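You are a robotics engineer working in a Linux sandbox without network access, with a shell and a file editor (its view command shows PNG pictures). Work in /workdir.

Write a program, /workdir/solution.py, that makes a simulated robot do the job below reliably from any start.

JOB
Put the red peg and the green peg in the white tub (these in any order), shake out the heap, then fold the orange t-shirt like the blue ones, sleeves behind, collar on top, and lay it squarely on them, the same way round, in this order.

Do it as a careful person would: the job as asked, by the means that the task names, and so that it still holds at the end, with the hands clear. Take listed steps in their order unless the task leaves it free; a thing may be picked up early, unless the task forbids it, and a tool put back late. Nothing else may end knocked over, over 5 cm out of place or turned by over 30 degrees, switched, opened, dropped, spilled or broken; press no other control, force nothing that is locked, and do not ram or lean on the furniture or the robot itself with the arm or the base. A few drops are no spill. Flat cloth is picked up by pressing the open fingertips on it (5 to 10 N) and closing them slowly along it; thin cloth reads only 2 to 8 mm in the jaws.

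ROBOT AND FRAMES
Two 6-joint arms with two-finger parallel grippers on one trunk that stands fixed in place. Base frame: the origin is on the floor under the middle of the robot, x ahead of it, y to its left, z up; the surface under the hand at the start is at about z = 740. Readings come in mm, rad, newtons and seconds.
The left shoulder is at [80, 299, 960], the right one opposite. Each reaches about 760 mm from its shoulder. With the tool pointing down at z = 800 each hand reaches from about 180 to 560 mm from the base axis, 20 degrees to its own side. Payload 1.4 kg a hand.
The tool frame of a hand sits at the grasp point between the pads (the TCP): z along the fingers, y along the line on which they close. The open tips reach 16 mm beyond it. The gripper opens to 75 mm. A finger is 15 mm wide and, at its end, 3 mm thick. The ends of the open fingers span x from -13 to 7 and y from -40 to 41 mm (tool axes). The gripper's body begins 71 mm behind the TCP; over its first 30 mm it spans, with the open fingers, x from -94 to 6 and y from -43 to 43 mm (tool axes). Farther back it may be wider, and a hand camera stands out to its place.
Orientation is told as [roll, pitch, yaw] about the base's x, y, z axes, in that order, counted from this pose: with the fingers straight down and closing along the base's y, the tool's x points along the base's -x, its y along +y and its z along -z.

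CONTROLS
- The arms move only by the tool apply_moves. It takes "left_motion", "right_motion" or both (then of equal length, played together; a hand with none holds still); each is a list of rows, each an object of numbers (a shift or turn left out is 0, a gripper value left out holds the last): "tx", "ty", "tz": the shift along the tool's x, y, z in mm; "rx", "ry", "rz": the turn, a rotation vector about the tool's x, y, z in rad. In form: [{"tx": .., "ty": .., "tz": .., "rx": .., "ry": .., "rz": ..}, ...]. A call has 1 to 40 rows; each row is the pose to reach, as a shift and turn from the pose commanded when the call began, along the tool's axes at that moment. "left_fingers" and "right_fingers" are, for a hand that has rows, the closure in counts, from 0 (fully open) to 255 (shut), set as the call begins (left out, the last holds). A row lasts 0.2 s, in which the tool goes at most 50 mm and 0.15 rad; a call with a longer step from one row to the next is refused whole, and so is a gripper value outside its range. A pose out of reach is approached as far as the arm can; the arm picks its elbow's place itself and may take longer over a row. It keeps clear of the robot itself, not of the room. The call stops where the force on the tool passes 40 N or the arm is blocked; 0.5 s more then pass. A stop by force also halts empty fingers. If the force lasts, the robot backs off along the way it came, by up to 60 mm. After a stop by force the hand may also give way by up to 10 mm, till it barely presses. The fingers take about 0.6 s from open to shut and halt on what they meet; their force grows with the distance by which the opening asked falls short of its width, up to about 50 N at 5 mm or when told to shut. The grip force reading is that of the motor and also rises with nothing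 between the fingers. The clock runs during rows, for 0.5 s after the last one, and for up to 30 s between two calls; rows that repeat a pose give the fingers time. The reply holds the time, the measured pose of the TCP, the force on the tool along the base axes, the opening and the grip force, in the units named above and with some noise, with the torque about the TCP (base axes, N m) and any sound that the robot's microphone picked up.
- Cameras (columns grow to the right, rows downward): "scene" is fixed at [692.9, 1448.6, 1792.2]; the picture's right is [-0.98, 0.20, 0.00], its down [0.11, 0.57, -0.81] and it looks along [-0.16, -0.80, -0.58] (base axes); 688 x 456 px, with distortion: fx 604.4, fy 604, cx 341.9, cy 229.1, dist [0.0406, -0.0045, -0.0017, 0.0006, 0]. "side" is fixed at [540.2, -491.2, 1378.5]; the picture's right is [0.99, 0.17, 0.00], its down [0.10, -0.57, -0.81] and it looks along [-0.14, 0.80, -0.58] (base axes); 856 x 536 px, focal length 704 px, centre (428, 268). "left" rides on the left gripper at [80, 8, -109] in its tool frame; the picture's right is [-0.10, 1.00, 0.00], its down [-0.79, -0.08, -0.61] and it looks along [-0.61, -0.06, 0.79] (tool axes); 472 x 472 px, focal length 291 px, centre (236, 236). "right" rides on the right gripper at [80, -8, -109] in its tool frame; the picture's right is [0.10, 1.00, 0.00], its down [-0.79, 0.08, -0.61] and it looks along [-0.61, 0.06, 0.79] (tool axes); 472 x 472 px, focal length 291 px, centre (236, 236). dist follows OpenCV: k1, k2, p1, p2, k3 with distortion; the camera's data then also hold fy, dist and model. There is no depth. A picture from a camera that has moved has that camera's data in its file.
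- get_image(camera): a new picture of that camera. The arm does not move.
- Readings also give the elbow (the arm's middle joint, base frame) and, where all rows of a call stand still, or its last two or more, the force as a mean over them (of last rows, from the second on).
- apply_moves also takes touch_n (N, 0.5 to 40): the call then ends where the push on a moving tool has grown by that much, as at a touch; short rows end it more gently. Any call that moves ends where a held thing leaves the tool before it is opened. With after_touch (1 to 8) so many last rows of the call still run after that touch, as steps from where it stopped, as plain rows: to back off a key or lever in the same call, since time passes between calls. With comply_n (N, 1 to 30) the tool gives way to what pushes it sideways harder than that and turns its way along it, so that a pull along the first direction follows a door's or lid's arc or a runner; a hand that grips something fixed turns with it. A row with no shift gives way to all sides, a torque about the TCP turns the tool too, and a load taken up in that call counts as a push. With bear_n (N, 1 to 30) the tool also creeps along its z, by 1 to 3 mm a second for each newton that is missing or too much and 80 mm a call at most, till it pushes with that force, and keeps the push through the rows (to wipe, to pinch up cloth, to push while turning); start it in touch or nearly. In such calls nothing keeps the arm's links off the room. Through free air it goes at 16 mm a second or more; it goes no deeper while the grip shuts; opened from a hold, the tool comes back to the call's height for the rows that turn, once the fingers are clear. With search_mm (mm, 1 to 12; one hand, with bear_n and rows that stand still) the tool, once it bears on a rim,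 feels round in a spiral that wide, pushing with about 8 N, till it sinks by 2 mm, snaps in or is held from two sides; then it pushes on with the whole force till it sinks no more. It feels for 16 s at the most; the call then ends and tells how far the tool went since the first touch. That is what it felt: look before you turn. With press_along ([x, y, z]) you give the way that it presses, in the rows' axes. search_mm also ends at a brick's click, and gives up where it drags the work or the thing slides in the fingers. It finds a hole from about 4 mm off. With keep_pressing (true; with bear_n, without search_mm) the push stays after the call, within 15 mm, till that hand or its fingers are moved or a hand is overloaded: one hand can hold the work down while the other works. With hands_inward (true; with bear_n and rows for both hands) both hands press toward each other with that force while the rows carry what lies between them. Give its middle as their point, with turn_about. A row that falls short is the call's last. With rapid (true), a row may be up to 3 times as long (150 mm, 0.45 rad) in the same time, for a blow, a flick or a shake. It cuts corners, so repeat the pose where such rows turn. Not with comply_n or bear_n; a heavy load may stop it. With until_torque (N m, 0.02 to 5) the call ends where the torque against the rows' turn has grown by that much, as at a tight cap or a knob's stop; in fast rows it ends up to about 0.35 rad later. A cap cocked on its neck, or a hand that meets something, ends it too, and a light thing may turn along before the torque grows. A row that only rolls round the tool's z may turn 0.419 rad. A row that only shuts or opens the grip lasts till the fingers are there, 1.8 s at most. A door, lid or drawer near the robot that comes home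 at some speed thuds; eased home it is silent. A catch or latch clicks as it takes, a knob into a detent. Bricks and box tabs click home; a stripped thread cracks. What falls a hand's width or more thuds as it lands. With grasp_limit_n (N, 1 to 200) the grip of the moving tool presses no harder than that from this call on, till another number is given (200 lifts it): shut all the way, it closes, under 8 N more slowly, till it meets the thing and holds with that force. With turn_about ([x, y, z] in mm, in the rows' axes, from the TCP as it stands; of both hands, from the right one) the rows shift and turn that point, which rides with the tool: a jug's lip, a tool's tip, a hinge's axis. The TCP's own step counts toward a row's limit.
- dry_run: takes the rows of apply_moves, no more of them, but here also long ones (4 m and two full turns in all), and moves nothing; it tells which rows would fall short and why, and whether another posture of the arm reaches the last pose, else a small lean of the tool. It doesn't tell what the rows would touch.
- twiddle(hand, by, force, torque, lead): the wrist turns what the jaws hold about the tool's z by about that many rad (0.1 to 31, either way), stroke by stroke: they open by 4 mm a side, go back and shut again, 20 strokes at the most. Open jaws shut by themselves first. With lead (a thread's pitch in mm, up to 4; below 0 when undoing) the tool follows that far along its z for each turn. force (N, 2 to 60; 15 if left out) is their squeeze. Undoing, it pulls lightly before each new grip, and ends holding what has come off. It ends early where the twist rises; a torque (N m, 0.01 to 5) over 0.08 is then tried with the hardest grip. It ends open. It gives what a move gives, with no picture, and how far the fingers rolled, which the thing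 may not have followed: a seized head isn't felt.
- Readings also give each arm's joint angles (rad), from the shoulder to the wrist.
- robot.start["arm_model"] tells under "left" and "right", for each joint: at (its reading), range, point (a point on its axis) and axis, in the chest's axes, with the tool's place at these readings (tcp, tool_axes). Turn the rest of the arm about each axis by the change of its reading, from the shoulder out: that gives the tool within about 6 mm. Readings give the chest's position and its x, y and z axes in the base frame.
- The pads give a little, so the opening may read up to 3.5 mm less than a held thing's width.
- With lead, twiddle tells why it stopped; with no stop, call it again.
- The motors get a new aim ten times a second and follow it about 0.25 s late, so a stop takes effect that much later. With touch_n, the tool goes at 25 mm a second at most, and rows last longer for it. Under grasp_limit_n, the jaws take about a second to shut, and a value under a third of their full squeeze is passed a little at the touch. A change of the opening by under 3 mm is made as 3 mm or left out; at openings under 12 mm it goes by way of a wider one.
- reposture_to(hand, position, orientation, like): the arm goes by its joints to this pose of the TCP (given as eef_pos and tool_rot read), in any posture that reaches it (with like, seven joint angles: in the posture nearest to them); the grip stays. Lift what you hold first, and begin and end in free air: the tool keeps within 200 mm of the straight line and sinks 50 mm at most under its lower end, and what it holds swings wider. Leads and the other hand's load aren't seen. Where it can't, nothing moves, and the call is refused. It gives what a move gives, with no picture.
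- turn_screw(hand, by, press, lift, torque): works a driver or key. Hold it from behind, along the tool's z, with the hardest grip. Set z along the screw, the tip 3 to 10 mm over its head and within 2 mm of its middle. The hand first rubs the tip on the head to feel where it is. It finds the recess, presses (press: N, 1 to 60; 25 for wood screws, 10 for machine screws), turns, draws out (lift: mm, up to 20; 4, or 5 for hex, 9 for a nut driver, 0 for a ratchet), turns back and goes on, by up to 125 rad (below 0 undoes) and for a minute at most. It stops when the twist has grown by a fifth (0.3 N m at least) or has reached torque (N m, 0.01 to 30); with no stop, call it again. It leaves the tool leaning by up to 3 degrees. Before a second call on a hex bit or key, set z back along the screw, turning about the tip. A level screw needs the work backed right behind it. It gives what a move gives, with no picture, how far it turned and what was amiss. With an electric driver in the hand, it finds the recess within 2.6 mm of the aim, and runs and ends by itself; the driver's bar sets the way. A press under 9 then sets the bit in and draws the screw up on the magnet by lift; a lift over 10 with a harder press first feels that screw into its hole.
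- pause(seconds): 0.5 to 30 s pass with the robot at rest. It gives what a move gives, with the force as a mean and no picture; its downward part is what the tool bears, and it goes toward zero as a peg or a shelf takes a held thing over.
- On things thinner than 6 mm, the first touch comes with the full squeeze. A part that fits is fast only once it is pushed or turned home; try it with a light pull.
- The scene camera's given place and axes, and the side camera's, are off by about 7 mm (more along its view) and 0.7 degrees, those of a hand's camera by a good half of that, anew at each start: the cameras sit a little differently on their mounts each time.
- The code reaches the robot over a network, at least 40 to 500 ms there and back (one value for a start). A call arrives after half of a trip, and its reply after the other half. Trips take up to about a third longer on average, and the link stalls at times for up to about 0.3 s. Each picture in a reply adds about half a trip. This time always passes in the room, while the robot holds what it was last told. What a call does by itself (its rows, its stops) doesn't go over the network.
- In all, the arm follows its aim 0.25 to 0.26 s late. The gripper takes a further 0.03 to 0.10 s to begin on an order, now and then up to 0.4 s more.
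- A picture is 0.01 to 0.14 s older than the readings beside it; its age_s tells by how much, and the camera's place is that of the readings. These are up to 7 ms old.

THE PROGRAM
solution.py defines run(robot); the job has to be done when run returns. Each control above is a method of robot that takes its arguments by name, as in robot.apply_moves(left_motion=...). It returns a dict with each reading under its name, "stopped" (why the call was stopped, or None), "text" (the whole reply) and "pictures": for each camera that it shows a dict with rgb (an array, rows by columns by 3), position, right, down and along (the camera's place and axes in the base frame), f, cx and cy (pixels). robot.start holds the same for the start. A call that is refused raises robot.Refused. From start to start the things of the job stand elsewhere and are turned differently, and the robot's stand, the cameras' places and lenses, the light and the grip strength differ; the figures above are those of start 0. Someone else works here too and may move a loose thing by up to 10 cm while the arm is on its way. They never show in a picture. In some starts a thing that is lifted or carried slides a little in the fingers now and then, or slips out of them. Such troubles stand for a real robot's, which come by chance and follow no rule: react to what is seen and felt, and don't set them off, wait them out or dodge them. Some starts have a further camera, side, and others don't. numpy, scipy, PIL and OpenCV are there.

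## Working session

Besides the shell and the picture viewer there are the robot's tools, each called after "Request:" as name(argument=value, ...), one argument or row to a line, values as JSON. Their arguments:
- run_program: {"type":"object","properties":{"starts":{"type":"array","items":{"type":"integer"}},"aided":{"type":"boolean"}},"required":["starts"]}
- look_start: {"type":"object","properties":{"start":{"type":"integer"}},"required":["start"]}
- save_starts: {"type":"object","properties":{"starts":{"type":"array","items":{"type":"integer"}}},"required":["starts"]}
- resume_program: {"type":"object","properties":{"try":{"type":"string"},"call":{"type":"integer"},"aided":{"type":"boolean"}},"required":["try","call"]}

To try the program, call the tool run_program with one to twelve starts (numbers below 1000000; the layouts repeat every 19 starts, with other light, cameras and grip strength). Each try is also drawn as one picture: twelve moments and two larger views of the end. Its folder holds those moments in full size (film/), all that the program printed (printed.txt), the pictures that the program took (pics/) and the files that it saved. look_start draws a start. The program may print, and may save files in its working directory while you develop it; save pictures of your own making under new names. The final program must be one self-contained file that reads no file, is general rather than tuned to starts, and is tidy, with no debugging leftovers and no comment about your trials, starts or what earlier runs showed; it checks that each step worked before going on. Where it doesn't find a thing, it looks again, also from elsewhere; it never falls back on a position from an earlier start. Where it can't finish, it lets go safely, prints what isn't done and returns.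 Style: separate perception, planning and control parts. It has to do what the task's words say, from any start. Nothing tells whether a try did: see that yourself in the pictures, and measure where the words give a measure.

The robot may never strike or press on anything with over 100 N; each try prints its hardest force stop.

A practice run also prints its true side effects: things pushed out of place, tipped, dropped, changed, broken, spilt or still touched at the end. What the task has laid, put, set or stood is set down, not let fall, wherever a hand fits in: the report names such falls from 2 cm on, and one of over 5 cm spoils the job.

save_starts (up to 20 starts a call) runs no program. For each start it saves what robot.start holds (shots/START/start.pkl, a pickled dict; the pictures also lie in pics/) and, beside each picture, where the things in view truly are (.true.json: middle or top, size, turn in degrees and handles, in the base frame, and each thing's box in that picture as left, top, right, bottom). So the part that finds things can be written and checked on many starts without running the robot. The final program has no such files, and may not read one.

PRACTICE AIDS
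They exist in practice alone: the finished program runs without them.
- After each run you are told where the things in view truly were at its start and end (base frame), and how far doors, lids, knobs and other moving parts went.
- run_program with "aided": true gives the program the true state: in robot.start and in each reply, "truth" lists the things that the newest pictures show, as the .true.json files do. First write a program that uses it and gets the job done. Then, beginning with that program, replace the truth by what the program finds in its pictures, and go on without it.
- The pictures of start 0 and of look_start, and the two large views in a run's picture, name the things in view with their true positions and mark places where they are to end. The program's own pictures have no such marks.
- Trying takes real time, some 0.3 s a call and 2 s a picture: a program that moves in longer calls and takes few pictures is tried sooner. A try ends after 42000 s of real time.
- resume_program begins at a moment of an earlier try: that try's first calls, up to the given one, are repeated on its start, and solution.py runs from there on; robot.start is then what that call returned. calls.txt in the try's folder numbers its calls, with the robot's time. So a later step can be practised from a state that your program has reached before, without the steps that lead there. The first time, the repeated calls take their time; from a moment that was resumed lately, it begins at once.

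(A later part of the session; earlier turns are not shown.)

```bash
cd /workdir && cat src/m_paths.py src/n_moves.py
```

```text
# ---------------------------------------------------------------- planning: postures and paths
KEEP_OUT = np.array([[[-100, -442, 780], [217, 442, 920]], [[-100, -45, 858], [45, 45, 2000]],
                     [[880, -2000, 0], [2000, 2000, 2500]], [[-2000, -2000, 0], [2000, -668, 2500]],
                     [[550, -2000, 1480], [2000, 2000, 2500]]], float)
HAND_CORNERS = np.array([[x, side * y, z] for x, y, z in ((-94, 43, -71), (-15, 62, -55), (108, 25, -98))
                         for side in (-1, 1)], float)
ARM_GAP, THING_HEIGHT = 8.0, 45.0
LEANS = np.radians(np.arange(-60.0, 106.0, 7.5))
ROW_TIME, ROW_SHIFT, ROW_TURN, RAPID_LOAD = 0.2, 49.0, 0.147, 2.75
QUICK, STEADY, GENTLE = 450.0, 250.0, 110.0


class Trouble(Exception):
    """A step could not be planned or did not go as planned."""


class Goal:
    """A place for the fingertips or, with an offset (tool axes), for that point of the hand.

    The jaws close along the heading jaw, within slack. The fingers point by tilt toward that heading, within sway, and
    had best lean about it by lean. The hand is then rolled about that heading and twisted about its fingers.
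    Care is how much it matters that the joints keep off their stops."""

    def __init__(self, point, jaw, slack=0.0, tilt=0.0, sway=0.0, lean=0.0, roll=0.0, twist=0.0,
                 offset=(0, 0, 0), care=1.0):
        self.point, self.offset, self.lean, self.roll, self.twist = vec(*point), vec(*offset), lean, roll, twist
        self.jaw, self.slack, self.tilt, self.sway, self.care = jaw, slack, tilt, sway, care


def room_gap(hand, q):
    """The least distance from the arm to the trunk, the walls and the shelf."""
    centres, radii = hull_spheres(hand, q)
    centres = centres[..., 4:, None, :]
    outside = np.maximum(np.maximum(KEEP_OUT[:, 0] - centres, centres - KEEP_OUT[:, 1]), 0)
    return (np.linalg.norm(outside, axis=-1).min(-1) - radii[4:]).min(-1)


def floor_gap(model, q, things=()):
    """The least height of the gripper's body and camera over the table, or over things (middle, radius) on it."""
    tip, axes = model.pose(q)
    corners = tip[..., None, :] + (HAND_CORNERS - TIP) @ np.swapaxes(axes, -1, -2)
    heights = corners[..., 2] - TABLE_Z
    for middle, radius in things:
        heights = heights - THING_HEIGHT * (np.linalg.norm(corners[..., :2] - middle, axis=-1) < radius)
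    return heights.min(-1)


def natural_jaw(hand, point):
    return heading_of(vec(*point[:2]) - BASE[hand][:2]) + np.pi / 2


def spread_over(limit, step):
    return np.linspace(-limit, limit, 2 * int(np.ceil(limit / step)) + 1)


def postures(model, goal, flip, things):
    """Postures that reach a goal, with costs that favour upright ones with room around them."""
    choices = np.meshgrid(spread_over(goal.slack, 0.2), LEANS, spread_over(goal.sway, 0.25))
    slack, lean, sway = (values.ravel() for values in choices)
    axes = attitude(goal.jaw + flip + slack, lean, goal.tilt * np.cos(flip) + sway)
    axes = turn(-goal.roll * vec(*toward(goal.jaw), 0)) @ axes @ rot(2, -goal.twist)
    q = model.joints(goal.point - axes @ goal.offset, axes)
    room = joint_room(q)
    cost = 2 * slack ** 2 + 0.6 * (lean - goal.lean * np.cos(flip)) ** 2 + 1.5 * sway ** 2
    cost += goal.care * (8 * np.maximum(0.12 - room, 0) ** 2 + 0.5 * np.maximum(0.75 - q[:, 2], 0) ** 2)
    q, cost = q[room > 0.025], cost[room > 0.025]
    gap = np.minimum(room_gap(model.hand, q), room_gap(model.hand, q + model.offsets))
    gap = np.minimum(gap, floor_gap(model, q, things) - 6)
    cost += (np.maximum(16 - gap, 0) / 25) ** 2
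    return q[gap > 3], cost[gap > 3]


def true_gap(models, left, right):
    """The gap between the arms, as they read and as they truly stand."""
    return np.minimum(arm_gap(left, right), arm_gap(left + models["left"].offsets, right + models["right"].offsets))


def best_pair(models, choices, before):
    """The cheapest pair of postures in which, and on the way to which, the arms stay clear of each other."""
    kept = {}
    for hand, (q, cost) in choices.items():
        if before is not None:
            changes = (q - before[hand])[:, 3:]
            untwisted = np.abs(changes[:, 2]) < 2.0
            q, cost = q[untwisted], (cost + 0.25 * (changes ** 2).sum(1))[untwisted]
        order = np.argsort(cost)[:130]
        kept[hand] = q[order], cost[order]
    (left, left_cost), (right, right_cost) = kept["left"], kept["right"]
    total = left_cost[:, None] + right_cost
    for some in np.split(np.argsort(total, axis=None), [12, 200, 1000, 3000, 6000])[:5]:
        i, j = np.divmod(some, max(len(right), 1))
        clear = np.flatnonzero(arm_gap(left[i], right[j]) > ARM_GAP)[:150]
        for share in (1.0,) if before is None else (1.0, 0.67, 0.33):
            pair = [q if before is None else before[hand] + share * (q - before[hand])
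                    for hand, q in zip(HANDS, (left[i[clear]], right[j[clear]]))]
            in_room = np.minimum(room_gap("left", pair[0]), room_gap("right", pair[1])) > -2
            clear = clear[in_room & (true_gap(models, *pair) > ARM_GAP * (1 if share == 1 else 0.4))]
        if len(clear):
            return {"left": left[i[clear[0]]], "right": right[j[clear[0]]]}, total.flat[some[clear[0]]]
    return None, np.inf


def plan(models, start, goals, holding=False, things=()):
    """Postures for each hand's goals, and their cost. Either jaw may lead, unless the hands are holding."""
    flips = {hand: (0.0, np.pi) for hand in goals}
    for hand in goals if holding else ():
        flips[hand] = (np.pi * (models[hand].pose(start[hand])[1][:2, 1] @ toward(goals[hand][0].jaw) < 0),)
    known = functools.cache(lambda hand, index, flip: postures(models[hand], goals[hand][index], flip, things))
    count = min(len(own) for own in goals.values())
    best, least = None, np.inf
    for choice in itertools.product(*flips.values()):
        pairs, total = [start if holding else None], 0.0
        while len(pairs) <= count and total < least:
            choices = {hand: (start[hand][None], np.zeros(1)) for hand in HANDS}
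            choices.update({hand: known(hand, len(pairs) - 1, flip) for hand, flip in zip(flips, choice)})
            pair, cost = best_pair(models, choices, pairs[-1])
            pairs, total = pairs + [pair], total + cost / count
        if total < least:
            best, least = {hand: np.array([pair[hand] for pair in pairs[1:]]) for hand in goals}, total
    return best, least


def part_of(steps, start, stop=None):
    return {hand: q[start:stop] for hand, q in steps.items()}


def row_load(hand, q):
    """The longest step between rows, as a share of what a plain row may take."""
    tcp, axes = forward(hand, q)
    turns = rotvec_of(np.swapaxes(axes[:-1], -1, -2) @ axes[1:])
    return max(np.linalg.norm(np.diff(tcp, axis=0), axis=1).max() / ROW_SHIFT,
               np.linalg.norm(turns, axis=1).max() / ROW_TURN)


class Path:
    """Joint angles of both arms, row by row, and the rows in which the hands press down or pull apart."""

    def __init__(self, models, start):
        self.models = models
        self.rows = {hand: np.array([start[hand]]) for hand in HANDS}
        self.presses = {hand: {} for hand in HANDS}
        self.pulls = {0: 0.0}

    def through(self, steps, speed, straight=True, ease=True, rows=0):
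        """Goes on through the postures, at a speed or in so many rows; with straight, along the lines between them."""
        count = max(len(q) for q in steps.values())
        keys = {hand: np.vstack([q[-1], steps.get(hand, [q[-1]] * count)]) for hand, q in self.rows.items()}
        tips = {hand: self.models[hand].pose(q)[0] for hand, q in keys.items()}
        legs = np.max([np.maximum(np.linalg.norm(np.diff(tips[hand], axis=0), axis=1),
                                  speed / 1.8 * np.abs(np.diff(keys[hand], axis=0)).max(1)) for hand in HANDS], 0)
        marks = np.r_[0, np.cumsum(legs + 1e-3)]
        for number in itertools.count(rows or int(np.ceil(marks[-1] / speed / ROW_TIME))):
            time = np.linspace(0, 1, number + 1)
            way = marks[-1] * (time - ease * 0.1 * np.sin(2 * np.pi * time))
            added = {hand: blend(way, marks, keys[hand]) for hand in HANDS}
            if straight:
                added = self.straightened(added, {hand: blend(way, marks, tips[hand]) for hand in steps})
            if number > 80 or all(row_load(hand, q) < RAPID_LOAD for hand, q in added.items()):
                self.rows = {hand: np.vstack([self.rows[hand], q[1:]]) for hand, q in added.items()}
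                return self

    def straightened(self, rows, tips):
        """Rows with the fingertips at the given points, save for giving way to the trunk and to each other."""
        for _ in range(3):
            rows = {**rows, **{hand: self.bent(hand, rows[hand], points) for hand, points in tips.items()}}
            crowding = np.maximum(2 - true_gap(self.models, rows["left"], rows["right"]), 0)
            nearness = {hand: np.maximum(1 - room_gap(hand, rows[hand]), 0) for hand in tips}
            if not crowding.any() and not np.any(list(nearness.values())):
                break
            wrists = {hand: links(hand, q)[0][3] for hand, q in rows.items()}
            for hand in tips:
                apart = (wrists[hand] - wrists[OTHER[hand]]) * (1, 1, 0)
                tips[hand] += 0.6 * crowding[:, None] * apart / np.linalg.norm(apart, axis=1, keepdims=True)
                tips[hand][:, 0] += nearness[hand]
        return rows

    def bent(self, hand, q, tips):
        """The postures, changed a little so that the fingertips are at the given points."""
        ease = vec(1, 1, 1, 0.3, 0.3, 0)
        low, high = np.minimum(JOINT_LOW + 0.02, q.min(0)), np.maximum(JOINT_HIGH - 0.02, q.max(0))
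        for _ in range(5):
            slopes = self.models[hand].slopes(q) * ease[:, None]
            miss = tips - self.models[hand].pose(q)[0]
            pull = np.linalg.solve(np.swapaxes(slopes, 1, 2) @ slopes + 300 * np.eye(3), miss[..., None])
            q = np.clip(q + ease * (slopes @ pull)[..., 0], low, high)
        return q

    def wait(self, number):
        self.rows = {hand: np.vstack([rows] + [rows[-1]] * number) for hand, rows in self.rows.items()}
        return self

    def press(self, hands, newtons, number):
        """Stays in place and presses. The push grows a little, as still rows would wait for the fingers."""
        for hand in hands:
            self.presses[hand].update({len(self.rows[hand]) + i: newtons + 0.1 * (i + 1) for i in range(number)})
        return self.wait(number)

    def pull(self, newtons):
        """The hands pull apart with this force by the present row."""
        self.pulls[len(self.rows["left"]) - 1] = newtons
        return self

    def force(self, hand, index):
        here, there = (self.models[name].pose(self.rows[name][index])[0] for name in (hand, OTHER[hand]))
        pull = np.interp(index, list(self.pulls), list(self.pulls.values()))
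        return pull * unit(here - there) - self.presses[hand].get(index, 0.0) * UP

    def crowding(self, way):
        """How much nearer than wanted a way (stops, hands, joints) comes to the room, the table or the other arm."""
        rows = np.vstack([np.linspace(a, b, 16) for a, b in itertools.pairwise(way)])
        gaps = [(true_gap(self.models, rows[:, 0], rows[:, 1]), 12)]
        for index, (hand, model) in enumerate(self.models.items()):
            q = rows[:, index]
            gaps += [(room_gap(hand, q), 10), (np.minimum(model.pose(q)[0][:, 2] - TABLE_Z, floor_gap(model, q)), 60)]
        return sum(max(min(wanted, gap[0] - 2, gap[-1] - 2) - gap.min(), 0) for gap, wanted in gaps)

    @staticmethod
    def ways(here, there):
        """The direct way, one arm after the other, and then ever wider detours."""
        moving = np.abs(there - here).max(1, keepdims=True) > 1e-6
        yield np.array([here, there])
        yield np.array([here, [here[0], there[1]], there])
        yield np.array([here, [there[0], here[1]], there])
        chance = np.random.default_rng(0)
        for width in np.linspace(0.3, 1.5, 150):
            stops = here + np.sort(chance.random((2, 2, 1)), axis=0) * (there - here)
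            detour = chance.normal((-0.1, -0.1, -0.15, 0, 0, 0), (0.15, 0.15, 0.2, 0.2, 0.25, 0.3), (2, 6))
            stops = np.where(moving, np.clip(stops + width * detour, JOINT_LOW + 0.03, JOINT_HIGH - 0.03), stops)
            yield np.array([here, *stops, there])

    def travel(self, steps, speed=QUICK):
        """Goes to the first of the postures through free air, by the first way that is clear."""
        here = np.array([self.rows[hand][-1] for hand in HANDS])
        there = np.array([steps[hand][0] if hand in steps else self.rows[hand][-1] for hand in HANDS])
        best, least = None, 10.0
        for way in self.ways(here, there):
            crowding = self.crowding(way)
            if crowding < least:
                best, least = way, crowding
            if least == 0:
                break
        if best is None:
            raise Trouble("no clear way for the arms")
        return self.through({hand: best[1:, HANDS.index(hand)] for hand in steps}, speed, straight=False)


# ---------------------------------------------------------------- planning: where to take the shirt and how to move it
PINCH_OPENING, PINCH_INSET = 44.0, 12.0
LAY_START_X, LAY_END_X, SHAKE_X, TRAIL_X = 725.0, 298.0, 470.0, 400.0
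SHAKE_HEIGHT, SHAKE_STROKE = 510.0, 95.0
STRIP_WIDTH, UPPER_HALF = 182.0, 224.0
Grip = collections.namedtuple("Grip", "tip part")


def over(place, height):
    return vec(*place, TABLE_Z + height)


def pinch_goal(tip, inset, slack=np.pi / 2):
    return Goal(over(tip.middle - inset * toward(tip.heading), 1), tip.heading, slack)


def cross(a, b):
    return a[..., 0] * b[..., 1] - a[..., 1] * b[..., 0]


def is_sideways(a, b):
    return a[0] * b[0] > 100 ** 2 and abs(a[1] - b[1]) > 150


def opening_value(a, b):
    """How well the shirt hangs open between two points of its pattern."""
    along = (PATTERN_POINTS - a) @ unit(b - a)
    below = (cross(unit(b - a), PATTERN_POINTS - a) > 0).mean()
    beside = ((along < -20) | (along > np.linalg.norm(b - a) + 20)).mean()
    return max(below, 1 - below) - 0.6 * beside + 0.3 * is_sideways(a, b)


def holds_on(cloth, layout, pile):
    """Free places by which to take the shirt, each with a cost: near its corners and the tops of its sleeves."""
    wanted = [(tip.middle, cost, 40) for tip, cost in cloth.corners()[:8]]
    if layout.is_known:
        wanted += [(layout.place_folded(SLEEVE_TOP * (side, 1)), 0.27, 25) for side in (1, -1)]
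    free = cloth.outline[cloth.is_clear(cloth.outline) & (pile.outside(cloth.outline) > 25)]
    holds = []
    for place, cost, leeway in wanted:
        distances = np.linalg.norm(free - place, axis=1)
        if distances.min(initial=np.inf) < (leeway if layout.beyond(place) > 220 else 18):
            holds.append((cloth.tip_at(free[distances.argmin()]), cost + max(distances.min() - 18, 0) / 250))
    return holds


def first_holds(cloth, pile):
    """Pinches by which one hand can lift the shirt: on the pile if it lies there, or else at its corners."""
    if cloth.covers([pile.middle])[0]:
        places = pile.place([(-50, -55), (50, -55), (-50, 60), (50, 60), (0, 0)])
        return [Goal((*place, PILE_Z + 5), pile.angle, np.pi / 2) for place in places[cloth.covers(places)]]
    tips = [tip for tip, _ in cloth.corners()] + [cloth.farthest_from(place) for place in (vec(900, 0), pile.middle)]
    tips.sort(key=lambda tip: not cloth.is_clear([tip.middle])[0])
    return [pinch_goal(tip, PINCH_INSET, 1.0) for tip in tips if pile.outside(tip.middle) > 40]


def grip_choices(cloth, layout, pile):
    """A hold for each hand by which to lift the shirt, the most promising choices first."""
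    ranked = []
    for (a, cost_a), (b, cost_b) in itertools.permutations(holds_on(cloth, layout, pile), 2):
        apart = a.middle - b.middle
        if np.linalg.norm(apart) < 130 or unit(apart)[1] < -0.4:
            continue
        if layout.is_known:
            (part_a, alone_a), (part_b, alone_b) = layout.part_at(a.middle), layout.part_at(b.middle)
            value = opening_value(part_a, part_b) + 0.25 * (int(alone_a) + int(alone_b)) - 0.8 * (cost_a + cost_b)
            keeps_face = cross(part_b - part_a, PATTERN_MIDDLE - part_a) > 0
            value += 0.2 * (layout.front_up(cloth) == keeps_face) + (a.middle[0] + b.middle[0]) / 8000
            value -= 0.4 * (max(layout.beyond(a.middle), layout.beyond(b.middle)) < 80)
        else:
            part_a = part_b = None
            far = max(layout.beyond(a.middle), layout.beyond(b.middle))
            value = (np.linalg.norm(apart) + 1.5 * far) / 500 - 2 * (cost_a + cost_b)
        ranked.append((value + 0.05 * unit(apart)[1], {"left": Grip(a, part_a), "right": Grip(b, part_b)}))
    return [grips for _, grips in sorted(ranked, key=lambda entry: -entry[0])]


class Spread:
    """The shirt is held up between both hands, shaken, and drawn onto the table toward the robot."""

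    def __init__(self, grips, lane):
        self.tips = {hand: grip.tip for hand, grip in grips.items()}
        left, right = (grips[hand].part for hand in HANDS)
        self.span, self.centre, self.leads = 455.0, lane, dict.fromkeys(HANDS, 0.0)
        if left is not None:
            self.span = np.linalg.norm(left - right) - 40
            self.centre -= (PATTERN_MIDDLE - (left + right) / 2) @ unit(left - right)
        if left is not None and is_sideways(left, right):
            self.leads = {hand: np.clip(SIDE[hand] * (abs(left[0]) - abs(right[0])), 0, 56) for hand in HANDS}
            # Pleats make the holds seem nearer to each other than they are, and stay in unless the side is drawn taut.
            top, bottom = min(left[1], right[1], CUFF[1]), min(max(left[1], right[1]) + 110, HEM[1])
            self.span = bottom - top - 28
            self.centre = lane - (PATTERN_MIDDLE[1] - (top + bottom) / 2) * np.sign(left[1] - right[1])
        swing = wrap(np.pi / 2 - heading_of(self.tips["left"].middle - self.tips["right"].middle))
        self.jaws = {hand: np.pi * round((tip.heading + swing) / np.pi) for hand, tip in self.tips.items()}

    def goal(self, hand, x, height, sway):
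        y = self.centre + SIDE[hand] * self.span / 2
        return Goal(over((x, y), height), self.jaws[hand], 1.6, sway=sway, care=6)

    def lifting(self, hand):
        """Half way up, the top and the bottom of the shake."""
        tip = self.tips[hand]
        top, low = (self.goal(hand, SHAKE_X, SHAKE_HEIGHT + self.leads[hand] - dip, 0.75) for dip in (0, SHAKE_STROKE))
        place = 0.6 * tip.middle + 0.4 * top.point[:2]
        return [Goal(over(place, 220), 0.6 * tip.heading + 0.4 * top.jaw, 1.6, sway=0.5), top, low]

    def laying(self, hand):
        lead = self.leads[hand]
        return [self.goal(hand, LAY_START_X, 410 + lead, 1.5), self.goal(hand, 540, 220 + lead, 0.5),
                self.goal(hand, 395 - 0.4 * lead, 80 + 0.7 * lead, 0.25), self.goal(hand, LAY_END_X - lead, 20, 0.5)]


def trail_goals(hand, place, lane):
    """One hand lifts the shirt, shakes it, and draws it out along the table toward its own side."""
    side = SIDE[hand]
    points = [over(0.6 * place + 0.4 * vec(TRAIL_X, lane), 280), over((TRAIL_X + 20, lane), 590),
              over((TRAIL_X + 20, lane), 590 - SHAKE_STROKE), over((TRAIL_X, lane - 190 * side), 500),
              over((TRAIL_X, lane + 215 * side), 110)]
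    return [Goal(point, natural_jaw(hand, point), 0.6) for point in points]


def put_down_goals(hand, lane):
    """One hand takes the hanging shirt to the lane and lowers it onto the table."""
    points = [over((TRAIL_X + 30, lane + y * SIDE[hand]), height) for y, height in ((0, 420), (-120, 330), (120, 50))]
    return [Goal(point, natural_jaw(hand, point), 1.0, sway=0.5) for point in points]


def strip_frames(side, pile):
    """Places for the shirt with its sides tucked in that keep off the pile, those easiest to reach first."""
    rim = list(itertools.product((-100, 100), np.linspace(-225, 225, 16)))
    for y, x, degrees in itertools.product((40, 20, 0, -20, -40), (472, 490, 455), (38, 31, 45)):
        strip = Frame(vec(x, -side * y), side * np.radians(degrees) + np.pi / 2)
        if pile.outside(strip.place(rim)).min() > 5:
            yield strip


def tuck_goals(cloth, frame, strip):
    """Both hands lift the shirt by the ends of its near fold line, so that the near sleeve hangs behind.

    They lay the far sleeve down going outward, and the body over it coming back."""
    side, half = near_side(frame), STRIP_WIDTH / 2
    u = side * (half - 2) + frame.local(cloth.print_place)[0] / 2
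    top, bottom = cloth.extent(frame, u)
    ends = vec(top + 15, bottom - 14)[::side]
    outward, turned = (heading_of(-side * axes[:, 0]) for axes in (frame.axes, strip.axes))
    turned = outward + wrap(turned - outward)
    track = [(65, 300, 0), (-half, 175, 0), (35 - half, 145, 0), (15, 80, 0.4), (half - 8, 22, 0.8)]
    goals = {}
    for hand, v in zip(HANDS, ends):
        place = frame.place((u, v))
        goals[hand] = [Goal(over(place, 1), outward, 0.2), Goal(over(place + (25, 0), 335), outward, 0.2, sway=0.5)]
        goals[hand] += [Goal(over(strip.place((side * across, v - ends.mean())), height), turned, 0.2, tilt, 0.5)
                        for across, height, tilt in track]
    return goals


def crease_goals(strip):
    """Pats on both folded edges of the strip, from the shoulders down."""
    places = itertools.product((strip.size[0] / 2 - 16) * vec(-1, 1), vec(72, 110, 175) - strip.size[1] / 2)
    return [Goal(over(strip.place(uv), -2), strip.collar_heading, 0.2) for uv in places]


def smoothing_goals(pile):
    """Pats on the folded shirt, from its fold toward its collar."""
    return [Goal((*pile.place((u, v)), PILE_Z + 1), pile.angle, 0.3)
            for v in (95, 60, 25, -10, -45) for u in (22, -22)]


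def fold_goal(hand, half, frame, height, **freedom):
    """The goal of one of the hands that hold the strip side by side, about a frame's origin."""
    side = SIDE[hand]
    return Goal(over(frame.place((side * half, 0)), height), frame.collar_heading, lean=0.1 + 0.3 * side, **freedom)


def middle_goals(line, half):
    """A pinch for each hand on the line across the strip's middle."""
    return {hand: [fold_goal(hand, half, line, 1, slack=0.1)] for hand in HANDS}


class Carry:
    """Both hands lift the strip by its middle, which folds it, and lay it on the pile from the collar end on.

    The hands roll toward each other once they hold, which keeps the tucked sides from spreading. Where the left arm
    is too short to hang the strip over the far end of the pile, a swing takes it the rest of the way."""

    CLEAR, TOP, STRETCH = 242.0, PILE_Z - TABLE_Z, 768.0
    ROLL, TWIST = 0.55, 0.7
    Stop = collections.namedtuple("Stop", "place turned height tilt rolled")

    def __init__(self, line, half, pile, ease):
        self.left_hand, self.ease = half * pile.axes[:, 0] - BASE["left"][:2], ease
        ahead, outward = toward(pile.collar_heading), unit(pile.place((0, -60)) + self.left_hand)
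        tilt = np.arcsin(np.clip(ahead @ outward / 0.92, 0.3, 0.98))
        hang = pile.place((0, 37 * (tilt - 0.5) - 132))
        far = self.drawn_in(hang, self.CLEAR, unit(ahead + outward))
        short = np.linalg.norm(hang - far)
        self.swing = np.clip(2 * short, 60, 145) if short > 15 else 0.0
        start = far - self.swing * unit(ahead + outward)
        stops = [self.Stop(line.origin, 0, self.CLEAR - self.TOP, 0.25, 1),
                 self.Stop((line.origin + start) / 2 - (25, 0), 0.8, self.CLEAR, tilt, 1),
                 self.Stop(start, 1, self.CLEAR, tilt, 1),
                 self.Stop(far, 1, self.CLEAR - (15 if self.swing else 42), tilt, 1)]
        for v, height, rolled in ((-53, 157, 1), (22, 99, 0.8), (66, 50, 0.4), (86, 22 + ease / 2, 0)):
            place = self.drawn_in(pile.place((0, v)), height, outward)
            stops.append(self.Stop(place, 1, height, 0.7 + rolled * (tilt - 0.7), rolled))
        self.goals = middle_goals(line, half)
        for stop, hand in itertools.product(stops, HANDS):
            frame = Frame(stop.place, line.angle + stop.turned * wrap(pile.angle - line.angle))
            inward = stop.rolled * SIDE[hand]
            self.goals[hand].append(fold_goal(hand, half, frame, self.TOP + stop.height, slack=0.6, tilt=stop.tilt,
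                                              sway=0.75, roll=self.ROLL * inward, twist=self.TWIST * inward))

    def drawn_in(self, place, height, way):
        """A place over the pile, moved back against a way as far as the left arm's length demands."""
        places = place - np.arange(0.0, 200.0, 2.0)[:, None] * way
        out = np.linalg.norm(places + self.left_hand, axis=1) - SHOULDER_OUT
        lengths = np.hypot(out, PILE_Z + height - BASE["left"][2])
        return places[np.argmax(lengths < self.STRETCH - self.ease * (1 - height / 320))]
```

```bash
cd /workdir && cat src/r_rig.py src/s_job.py
```

```text
# ---------------------------------------------------------------- control: the robot
CALL_ROWS = 40
JOINT_STIFFNESS = vec(80e3, 80e3, 80e3, 10e3, 10e3, 10e3)
JOINT_STICKING = vec(0.0035, 0.009, 0.008, 0.006, 0.007, 0.006)
JOINT_BIAS = vec(0.0, 0.004, -0.002, 0.0, 0.0, 0.0)


class Rig:
    """Plays paths and takes pictures, keeping track of what each arm was last told."""

    def __init__(self, robot):
        self.robot = robot
        self.reading = robot.start
        self.models = {hand: ArmModel(hand) for hand in HANDS}
        self.lead = {hand: np.zeros(6) for hand in HANDS}
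        self.aim, self.told, self.things, self.unsure = {}, {}, {}, set()
        self.lose_track(HANDS)

    def joints(self, hand):
        return np.delete(self.reading[f"{hand}_joint angles"], 2)

    def tip(self, hand):
        return self.models[hand].pose(self.joints(hand))[0]

    def aimed_tip(self, hand):
        return self.models[hand].pose(self.aim[hand])[0]

    def jaw(self, hand):
        return heading_of(self.models[hand].pose(self.aim[hand])[1][:, 1])

    def width(self, hand):
        return self.reading[f"{hand}_width"]

    def force(self, hand):
        return vec(*self.reading[f"{hand}_force"])

    def path(self):
        return Path(self.models, self.aim)

    def reaches(self, hand, goal):
        return any(len(postures(self.models[hand], goal, flip, self.things.values())[0]) for flip in (0, np.pi))

    def try_plan(self, goals, holding=False):
        return plan(self.models, self.aim, goals, holding, tuple(self.things.values()))

    def plan(self, goals, holding=False):
        steps, _ = self.try_plan(goals, holding)
        if steps is None:
            raise Trouble("a place is out of reach")
        return steps

    def orders(self, hand, path, first):
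        """The joint angles to ask for in one call: ahead of the path by what friction and its forces take."""
        rows, lead = path.rows[hand], self.lead[hand]
        orders = [self.told[hand]]
        for index in range(first + 1, min(first + 1 + CALL_ROWS, len(rows))):
            lead[:] = np.clip(lead + 2 * (rows[index] - rows[index - 1]), -JOINT_STICKING, JOINT_STICKING)
            give = self.models[hand].slopes(rows[index]) @ path.force(hand, index) / JOINT_STIFFNESS
            order = np.clip(rows[index] + lead + JOINT_BIAS + give, JOINT_LOW + 0.018, JOINT_HIGH - 0.018)
            excess = max(row_load(hand, np.array([orders[-1], order])) / 3, 1)
            orders.append(orders[-1] + (order - orders[-1]) / excess)
        return np.array(orders)

    def send(self, orders, openings, options):
        """Makes one call. Returns the row that fell a little short and so ended it, if any did."""
        call = {f"{hand}_fingers": round(255 * (1 - min(mm / FULL_OPENING, 1))) for hand, mm in openings.items()}
        for hand, q in orders.items():
            tcp, axes = forward(hand, q)
            steps = np.c_[(tcp[1:] - tcp[0]) @ axes[0], rotvec_of(axes[0].T @ axes[1:])]
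            call[f"{hand}_motion"] = [dict(zip(("tx", "ty", "tz", "rx", "ry", "rz"), row)) for row in steps.tolist()]
            if row_load(hand, q) > 1:
                call["rapid"] = True
        try:
            self.reading = self.robot.apply_moves(**call, **options)
        except self.robot.Refused as refusal:
            raise Trouble(f"a move was refused: {refusal}") from refusal
        shortfalls = re.findall(r"\(row (\d+):.*?short by ([\d.]+) mm", self.reading["text"])
        if self.reading["stopped"] or any(float(mm) > 30 for _, mm in shortfalls):
            self.lose_track(orders)
            raise Trouble(self.reading["stopped"] or "a move fell short")
        return min((int(row) for row, _ in shortfalls), default=None)

    def play(self, path, openings=None, **options):
        """Plays a path, setting the openings (mm) as it begins."""
        openings = openings or {}
        hands = [hand for hand, rows in path.rows.items() if hand in openings or np.ptp(rows, axis=0).max() > 1e-6]
        done = 0
        while hands and done < len(path.rows["left"]) - 1:
            orders = {hand: self.orders(hand, path, done) for hand in hands}
            short_row = self.send(orders, openings, options)
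            done += short_row or len(orders[hands[0]]) - 1
            for hand in hands:
                self.aim[hand], self.told[hand] = path.rows[hand][done], orders[hand][-1]
            self.check_arrival(hands, 110)
            if short_row:
                self.lose_track(hands)

    def check_arrival(self, hands, within):
        if any(np.linalg.norm(self.tip(hand) - self.aimed_tip(hand)) > within for hand in hands):
            self.lose_track(hands)
            raise Trouble("a hand did not get to its place")

    def lose_track(self, hands):
        for hand in hands:
            self.aim[hand] = self.told[hand] = self.joints(hand)
        self.unsure.update(hands)

    def settle(self, hands=HANDS):
        """In free air, gives an arm its aim anew as an absolute pose where a stop has left it in doubt."""
        for hand in sorted(self.unsure.intersection(hands)):
            tcp, axes = forward(hand, self.told[hand])
            angles = Rotation.from_matrix(axes @ TOOL_DOWN).as_euler("xyz")
            try:
                self.reading = self.robot.reposture_to(hand=hand, position=tcp.tolist(), orientation=angles.tolist(),
                                                       like=np.insert(self.told[hand], 2, 0).tolist())
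            except self.robot.Refused:
                self.lose_track([hand])
            else:
                self.unsure.discard(hand)
                self.check_arrival([hand], 0 if self.reading["stopped"] else 30)

    def travel(self, steps, openings=None, rest=1):
        """Goes to the postures and rests there for some rows, so that a picture agrees with the readings."""
        self.play(self.path().travel(steps).wait(rest), openings)
        self.settle(steps)

    def moved(self, hand, q, shift):
        """A posture like q, with the fingertips shifted."""
        tip, axes = self.models[hand].pose(q)
        exact = self.models[hand].joints(tip + shift, axes)
        return exact[None] if joint_room(exact) > 0.02 else self.path().bent(hand, q[None], tip + shift)

    def shifted(self, shifts):
        return {hand: self.moved(hand, self.aim[hand], shift) for hand, shift in shifts.items()}

    def backed_off(self, steps, height):
        """The first of the postures, raised: along leaning fingers, or in another way where that leaves no room."""
        def room(choice):
            both = {**self.aim, **{hand: q[0] for hand, q in zip(steps, choice)}}
            gaps = [room_gap(hand, both[hand]) for hand in steps] + [true_gap(self.models, both["left"], both["right"])]
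            return np.minimum(gaps, 3).sum()

        choices = []
        for hand, q in steps.items():
            back = UP - self.models[hand].pose(q[0])[1][:, 2]
            ways = back / max(back[2], 1), UP, vec(0.25, 0, 1), vec(-0.25, 0, 1), vec(0, 0.3 * SIDE[hand], 1)
            choices.append([self.moved(hand, q[0], way * height) for way in ways])
        return dict(zip(steps, max(itertools.product(*choices), key=room)))

    def grip(self, openings, rows=1, newtons=0.0, **options):
        self.play(self.path().press(openings, newtons, rows), openings, **options)

    def look(self, camera):
        picture = self.robot.get_image(camera=camera)["pictures"][camera]
        if camera not in HANDS:
            view = View(camera, picture)
        else:
            view = self.models[camera].view(picture, self.joints(camera))
            if self.models[camera].hidden is not None:
                view.hidden = self.models[camera].hidden_at(self.width(camera))
        for hand in HANDS:
            if hand != camera:
                view.hide(*hull_spheres(hand, self.joints(hand) + self.models[hand].offsets))
        return view


# ---------------------------------------------------------------- control: looking around, and the pegs
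OVERVIEW = vec(0.8, -0.44, 1.48, 1.4, 1.9, -1.9)
OVERHEAD = vec(0.14, 0.68, 1.08, 1.31, 2.04, -1.41)
CALIBRATION_POSTURES = np.array([[0.35, 0.24, 1.44, 1.46, 1.57, 0.0], [0.54, -0.02, 2.19, 0.57, 1.72, 0.34],
                                 [0.23, 0.02, 1.25, 1.48, 1.28, 0.46], [0.39, 0.06, 1.17, 1.44, 1.47, -0.19],
                                 [0.4, 0.39, 1.28, 1.47, 1.57, -1.17], [0.55, -0.1, 1.37, 1.42, 1.75, -0.71],
                                 OVERVIEW])
OPEN = {hand: FULL_OPENING for hand in HANDS}


class Lookout:
    """Moves the hand cameras to where they see."""

    def __init__(self, rig):
        self.rig, self.first_views = rig, []

    def calibrate(self):
        rig, views = self.rig, self.first_views
        views += [rig.models[hand].view(rig.robot.start["pictures"][hand], rig.joints(hand)) for hand in HANDS]
        for postures_seen in (CALIBRATION_POSTURES, CALIBRATION_POSTURES - vec(0.15, 0, 0, 0, 0, 0)):
            for q in postures_seen:
                rig.travel({hand: [q] for hand in HANDS}, OPEN)
                views += [rig.look(hand) for hand in HANDS]
            if Calibration(rig.models, views).run() > 0.8:
                break

    def overview(self, openings=None):
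        self.rig.travel({hand: [OVERVIEW] for hand in HANDS}, openings)
        return [self.rig.look(hand) for hand in HANDS]

    def look_at(self, hand, place, distance):
        offset = CAMERA_PLACE[hand] + distance * vec(-0.29, 0, 0.957) - TIP
        goal = Goal(over(place, 0), natural_jaw(hand, place), 1.5, offset=offset)
        self.rig.travel(self.rig.plan({hand: [goal]}))
        return self.rig.look(hand)

    def look_down(self, hand, place):
        """Pictures from straight above a place, with the fingers shut and open so that they hide nothing in both."""
        rig = self.rig
        shift = place - rig.models[hand].camera_pose(OVERHEAD)[0][:2]
        rig.travel({hand: rig.moved(hand, OVERHEAD, vec(*shift, 0))}, {hand: 0}, rest=4)
        shut = rig.look(hand)
        rig.grip({hand: FULL_OPENING})
        opened = rig.look(hand)
        rig.travel({hand: [OVERVIEW]})
        return shut, opened

    def look_across(self, hand, place, z):
        """A picture of a place from beside it, with the camera under the hand at the level z."""
        rig, way = self.rig, unit(vec(0.3, -SIDE[hand]))
        goal = Goal((*place - 350 * way, z), heading_of(way) + np.pi / 2, 0.2, lean=1.18,
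                    offset=CAMERA_PLACE[hand] - TIP)
        rig.travel(rig.plan({hand: [goal]}), {hand: FULL_OPENING}, rest=3)
        view = rig.look(hand)
        rig.travel({hand: [OVERVIEW]})
        return view

    def search(self, finder, what, hand, distance, hint=None):
        """Looks from one place after another until a finder's thing shows, and shows again from straight above.

        Returns the thing and that last view."""
        def guesses():
            if hint is not None:
                yield hint
            for views in (lambda: self.first_views, lambda: self.overview(), lambda: [self.rig.look("scene")]):
                found = finder(views())
                if found is not None:
                    yield found.middle
            yield from (vec(x, y * SIDE[hand]) for x in (480, 380) for y in (380, 240, 480, 100))

        for place in guesses():
            for _ in range(2):
                view = self.look_at(hand, place, distance)
                found = finder([view])
                if found is None or np.linalg.norm(found.middle - place) < 70:
                    break
                place = found.middle
            if found is not None:
                return found, view
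        raise Trouble(f"the {what} was not found")


class PegWork:
    """Sets the pegs down side by side in the tub."""

    HAND = "left"
    HOVER_Z, GRASP_Z = TABLE_Z + 85, TABLE_Z + 4
    OPENING, SLOT = 42.0, 14.0

    def __init__(self, rig, lookout):
        self.rig, self.lookout = rig, lookout
        self.tub, self.carrying = None, False

    def stow(self, colours):
        """Goes on until all the pegs are seen in the tub."""
        trouble = Trouble("a peg does not stay in the tub")
        for _ in range(10):
            try:
                if self.advance(colours):
                    return
            except Trouble as mishap:
                print(f"Setback with the pegs: {mishap}.")
                trouble = mishap
                self.recover()
        raise trouble

    def advance(self, colours):
        """Looks into the tub and fetches a peg that is missing there. Returns whether none was."""
        tub, view = self.lookout.search(find_tub, "tub", self.HAND, 330, self.tub)
        self.tub = tub.middle
        self.rig.things["tub"] = (self.tub, TUB_RADIUS + 20)
        seen = {colour: find_peg([view], colour) for colour in colours}
        inside = {colour: peg for colour, peg in seen.items()
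                  if peg and np.linalg.norm(peg.middle - self.tub) < TUB_RADIUS - 8}
        missing = [colour for colour in colours if colour not in inside]
        if missing and not self.carrying:
            colour = missing[0]
            finder = functools.partial(find_peg, colour=colour)
            self.pick(colour, seen[colour] or self.lookout.search(finder, f"{colour} peg", self.HAND, 330)[0])
        if missing:
            self.place(next(iter(inside.values()), None))
        return not missing

    def holds(self):
        return 6 < self.rig.width(self.HAND) < 32

    def recover(self):
        """Takes the hand up; it keeps a peg that it still carries."""
        rig, hand = self.rig, self.HAND
        self.carrying = self.carrying and self.holds()
        with contextlib.suppress(Trouble):
            rise = rig.shifted({hand: max(self.HOVER_Z - rig.tip(hand)[2], 5) * UP})
            rig.play(rig.path().through(rise, GENTLE))
            rig.settle()
            if not self.carrying:
                rig.grip({hand: self.OPENING}, grasp_limit_n=200)

    def descent(self, place, z, jaw):
        """The postures over a place and down at it."""
        return self.rig.plan({self.HAND: [Goal((*place, level), jaw, 0.6, sway=0.17) for level in (self.HOVER_Z, z)]})

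    def pick(self, colour, peg):
        rig, hand = self.rig, self.HAND
        for _ in range(4):
            steps = self.descent(peg.middle, self.GRASP_Z, peg.heading + np.pi / 2)
            rig.travel(steps, {hand: self.OPENING})
            before, peg = peg, find_peg([rig.look(hand)], colour)
            if peg is None:
                raise Trouble(f"the {colour} peg is no longer there")
            if np.linalg.norm(peg.middle - before.middle) < 8 and abs(np.sin(peg.heading - before.heading)) < 0.2:
                break
        down = rig.path().bent(hand, steps[hand][1:], vec(*peg.middle, self.GRASP_Z))
        rig.play(rig.path().through({hand: down}, GENTLE))
        self.level_with(self.GRASP_Z)
        rig.grip({hand: 0}, rows=5, grasp_limit_n=20)
        self.carrying = self.holds()
        if not self.carrying:
            rig.grip({hand: self.OPENING})
            raise Trouble(f"the {colour} peg was missed")
        rig.play(rig.path().through(rig.shifted({hand: 80 * UP}), STEADY))

    def place(self, neighbour):
        rig, hand = self.rig, self.HAND
        jaw = natural_jaw(hand, self.tub)
        if neighbour is not None:
            jaw = neighbour.heading + np.pi / 2
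            jaw += np.pi * (toward(jaw) @ (neighbour.middle - self.tub) > 0)
        self.tub = self.lookout.search(find_tub, "tub", hand, 300, self.tub)[0].middle
        slot = self.tub + self.SLOT * toward(jaw)
        rest = self.GRASP_Z + TUB_FLOOR
        steps = self.descent(slot, rest, jaw)
        rig.play(rig.path().travel(steps, STEADY).wait(1).through(part_of(steps, 1), GENTLE))
        if not self.holds():
            raise Trouble("the peg has left the fingers")
        self.level_with(rest)
        self.carrying = False
        rig.grip({hand: rig.width(hand) + 12}, grasp_limit_n=200)
        rig.play(rig.path().through(part_of(steps, 0, 1), GENTLE))

    def level_with(self, z):
        """Makes up for the soft joints where they have left the fingertips too high."""
        high = self.rig.tip(self.HAND)[2] - z
        if high > 2:
            self.rig.play(self.rig.path().through(self.rig.shifted({self.HAND: -min(high, 7) * UP}), GENTLE))
```

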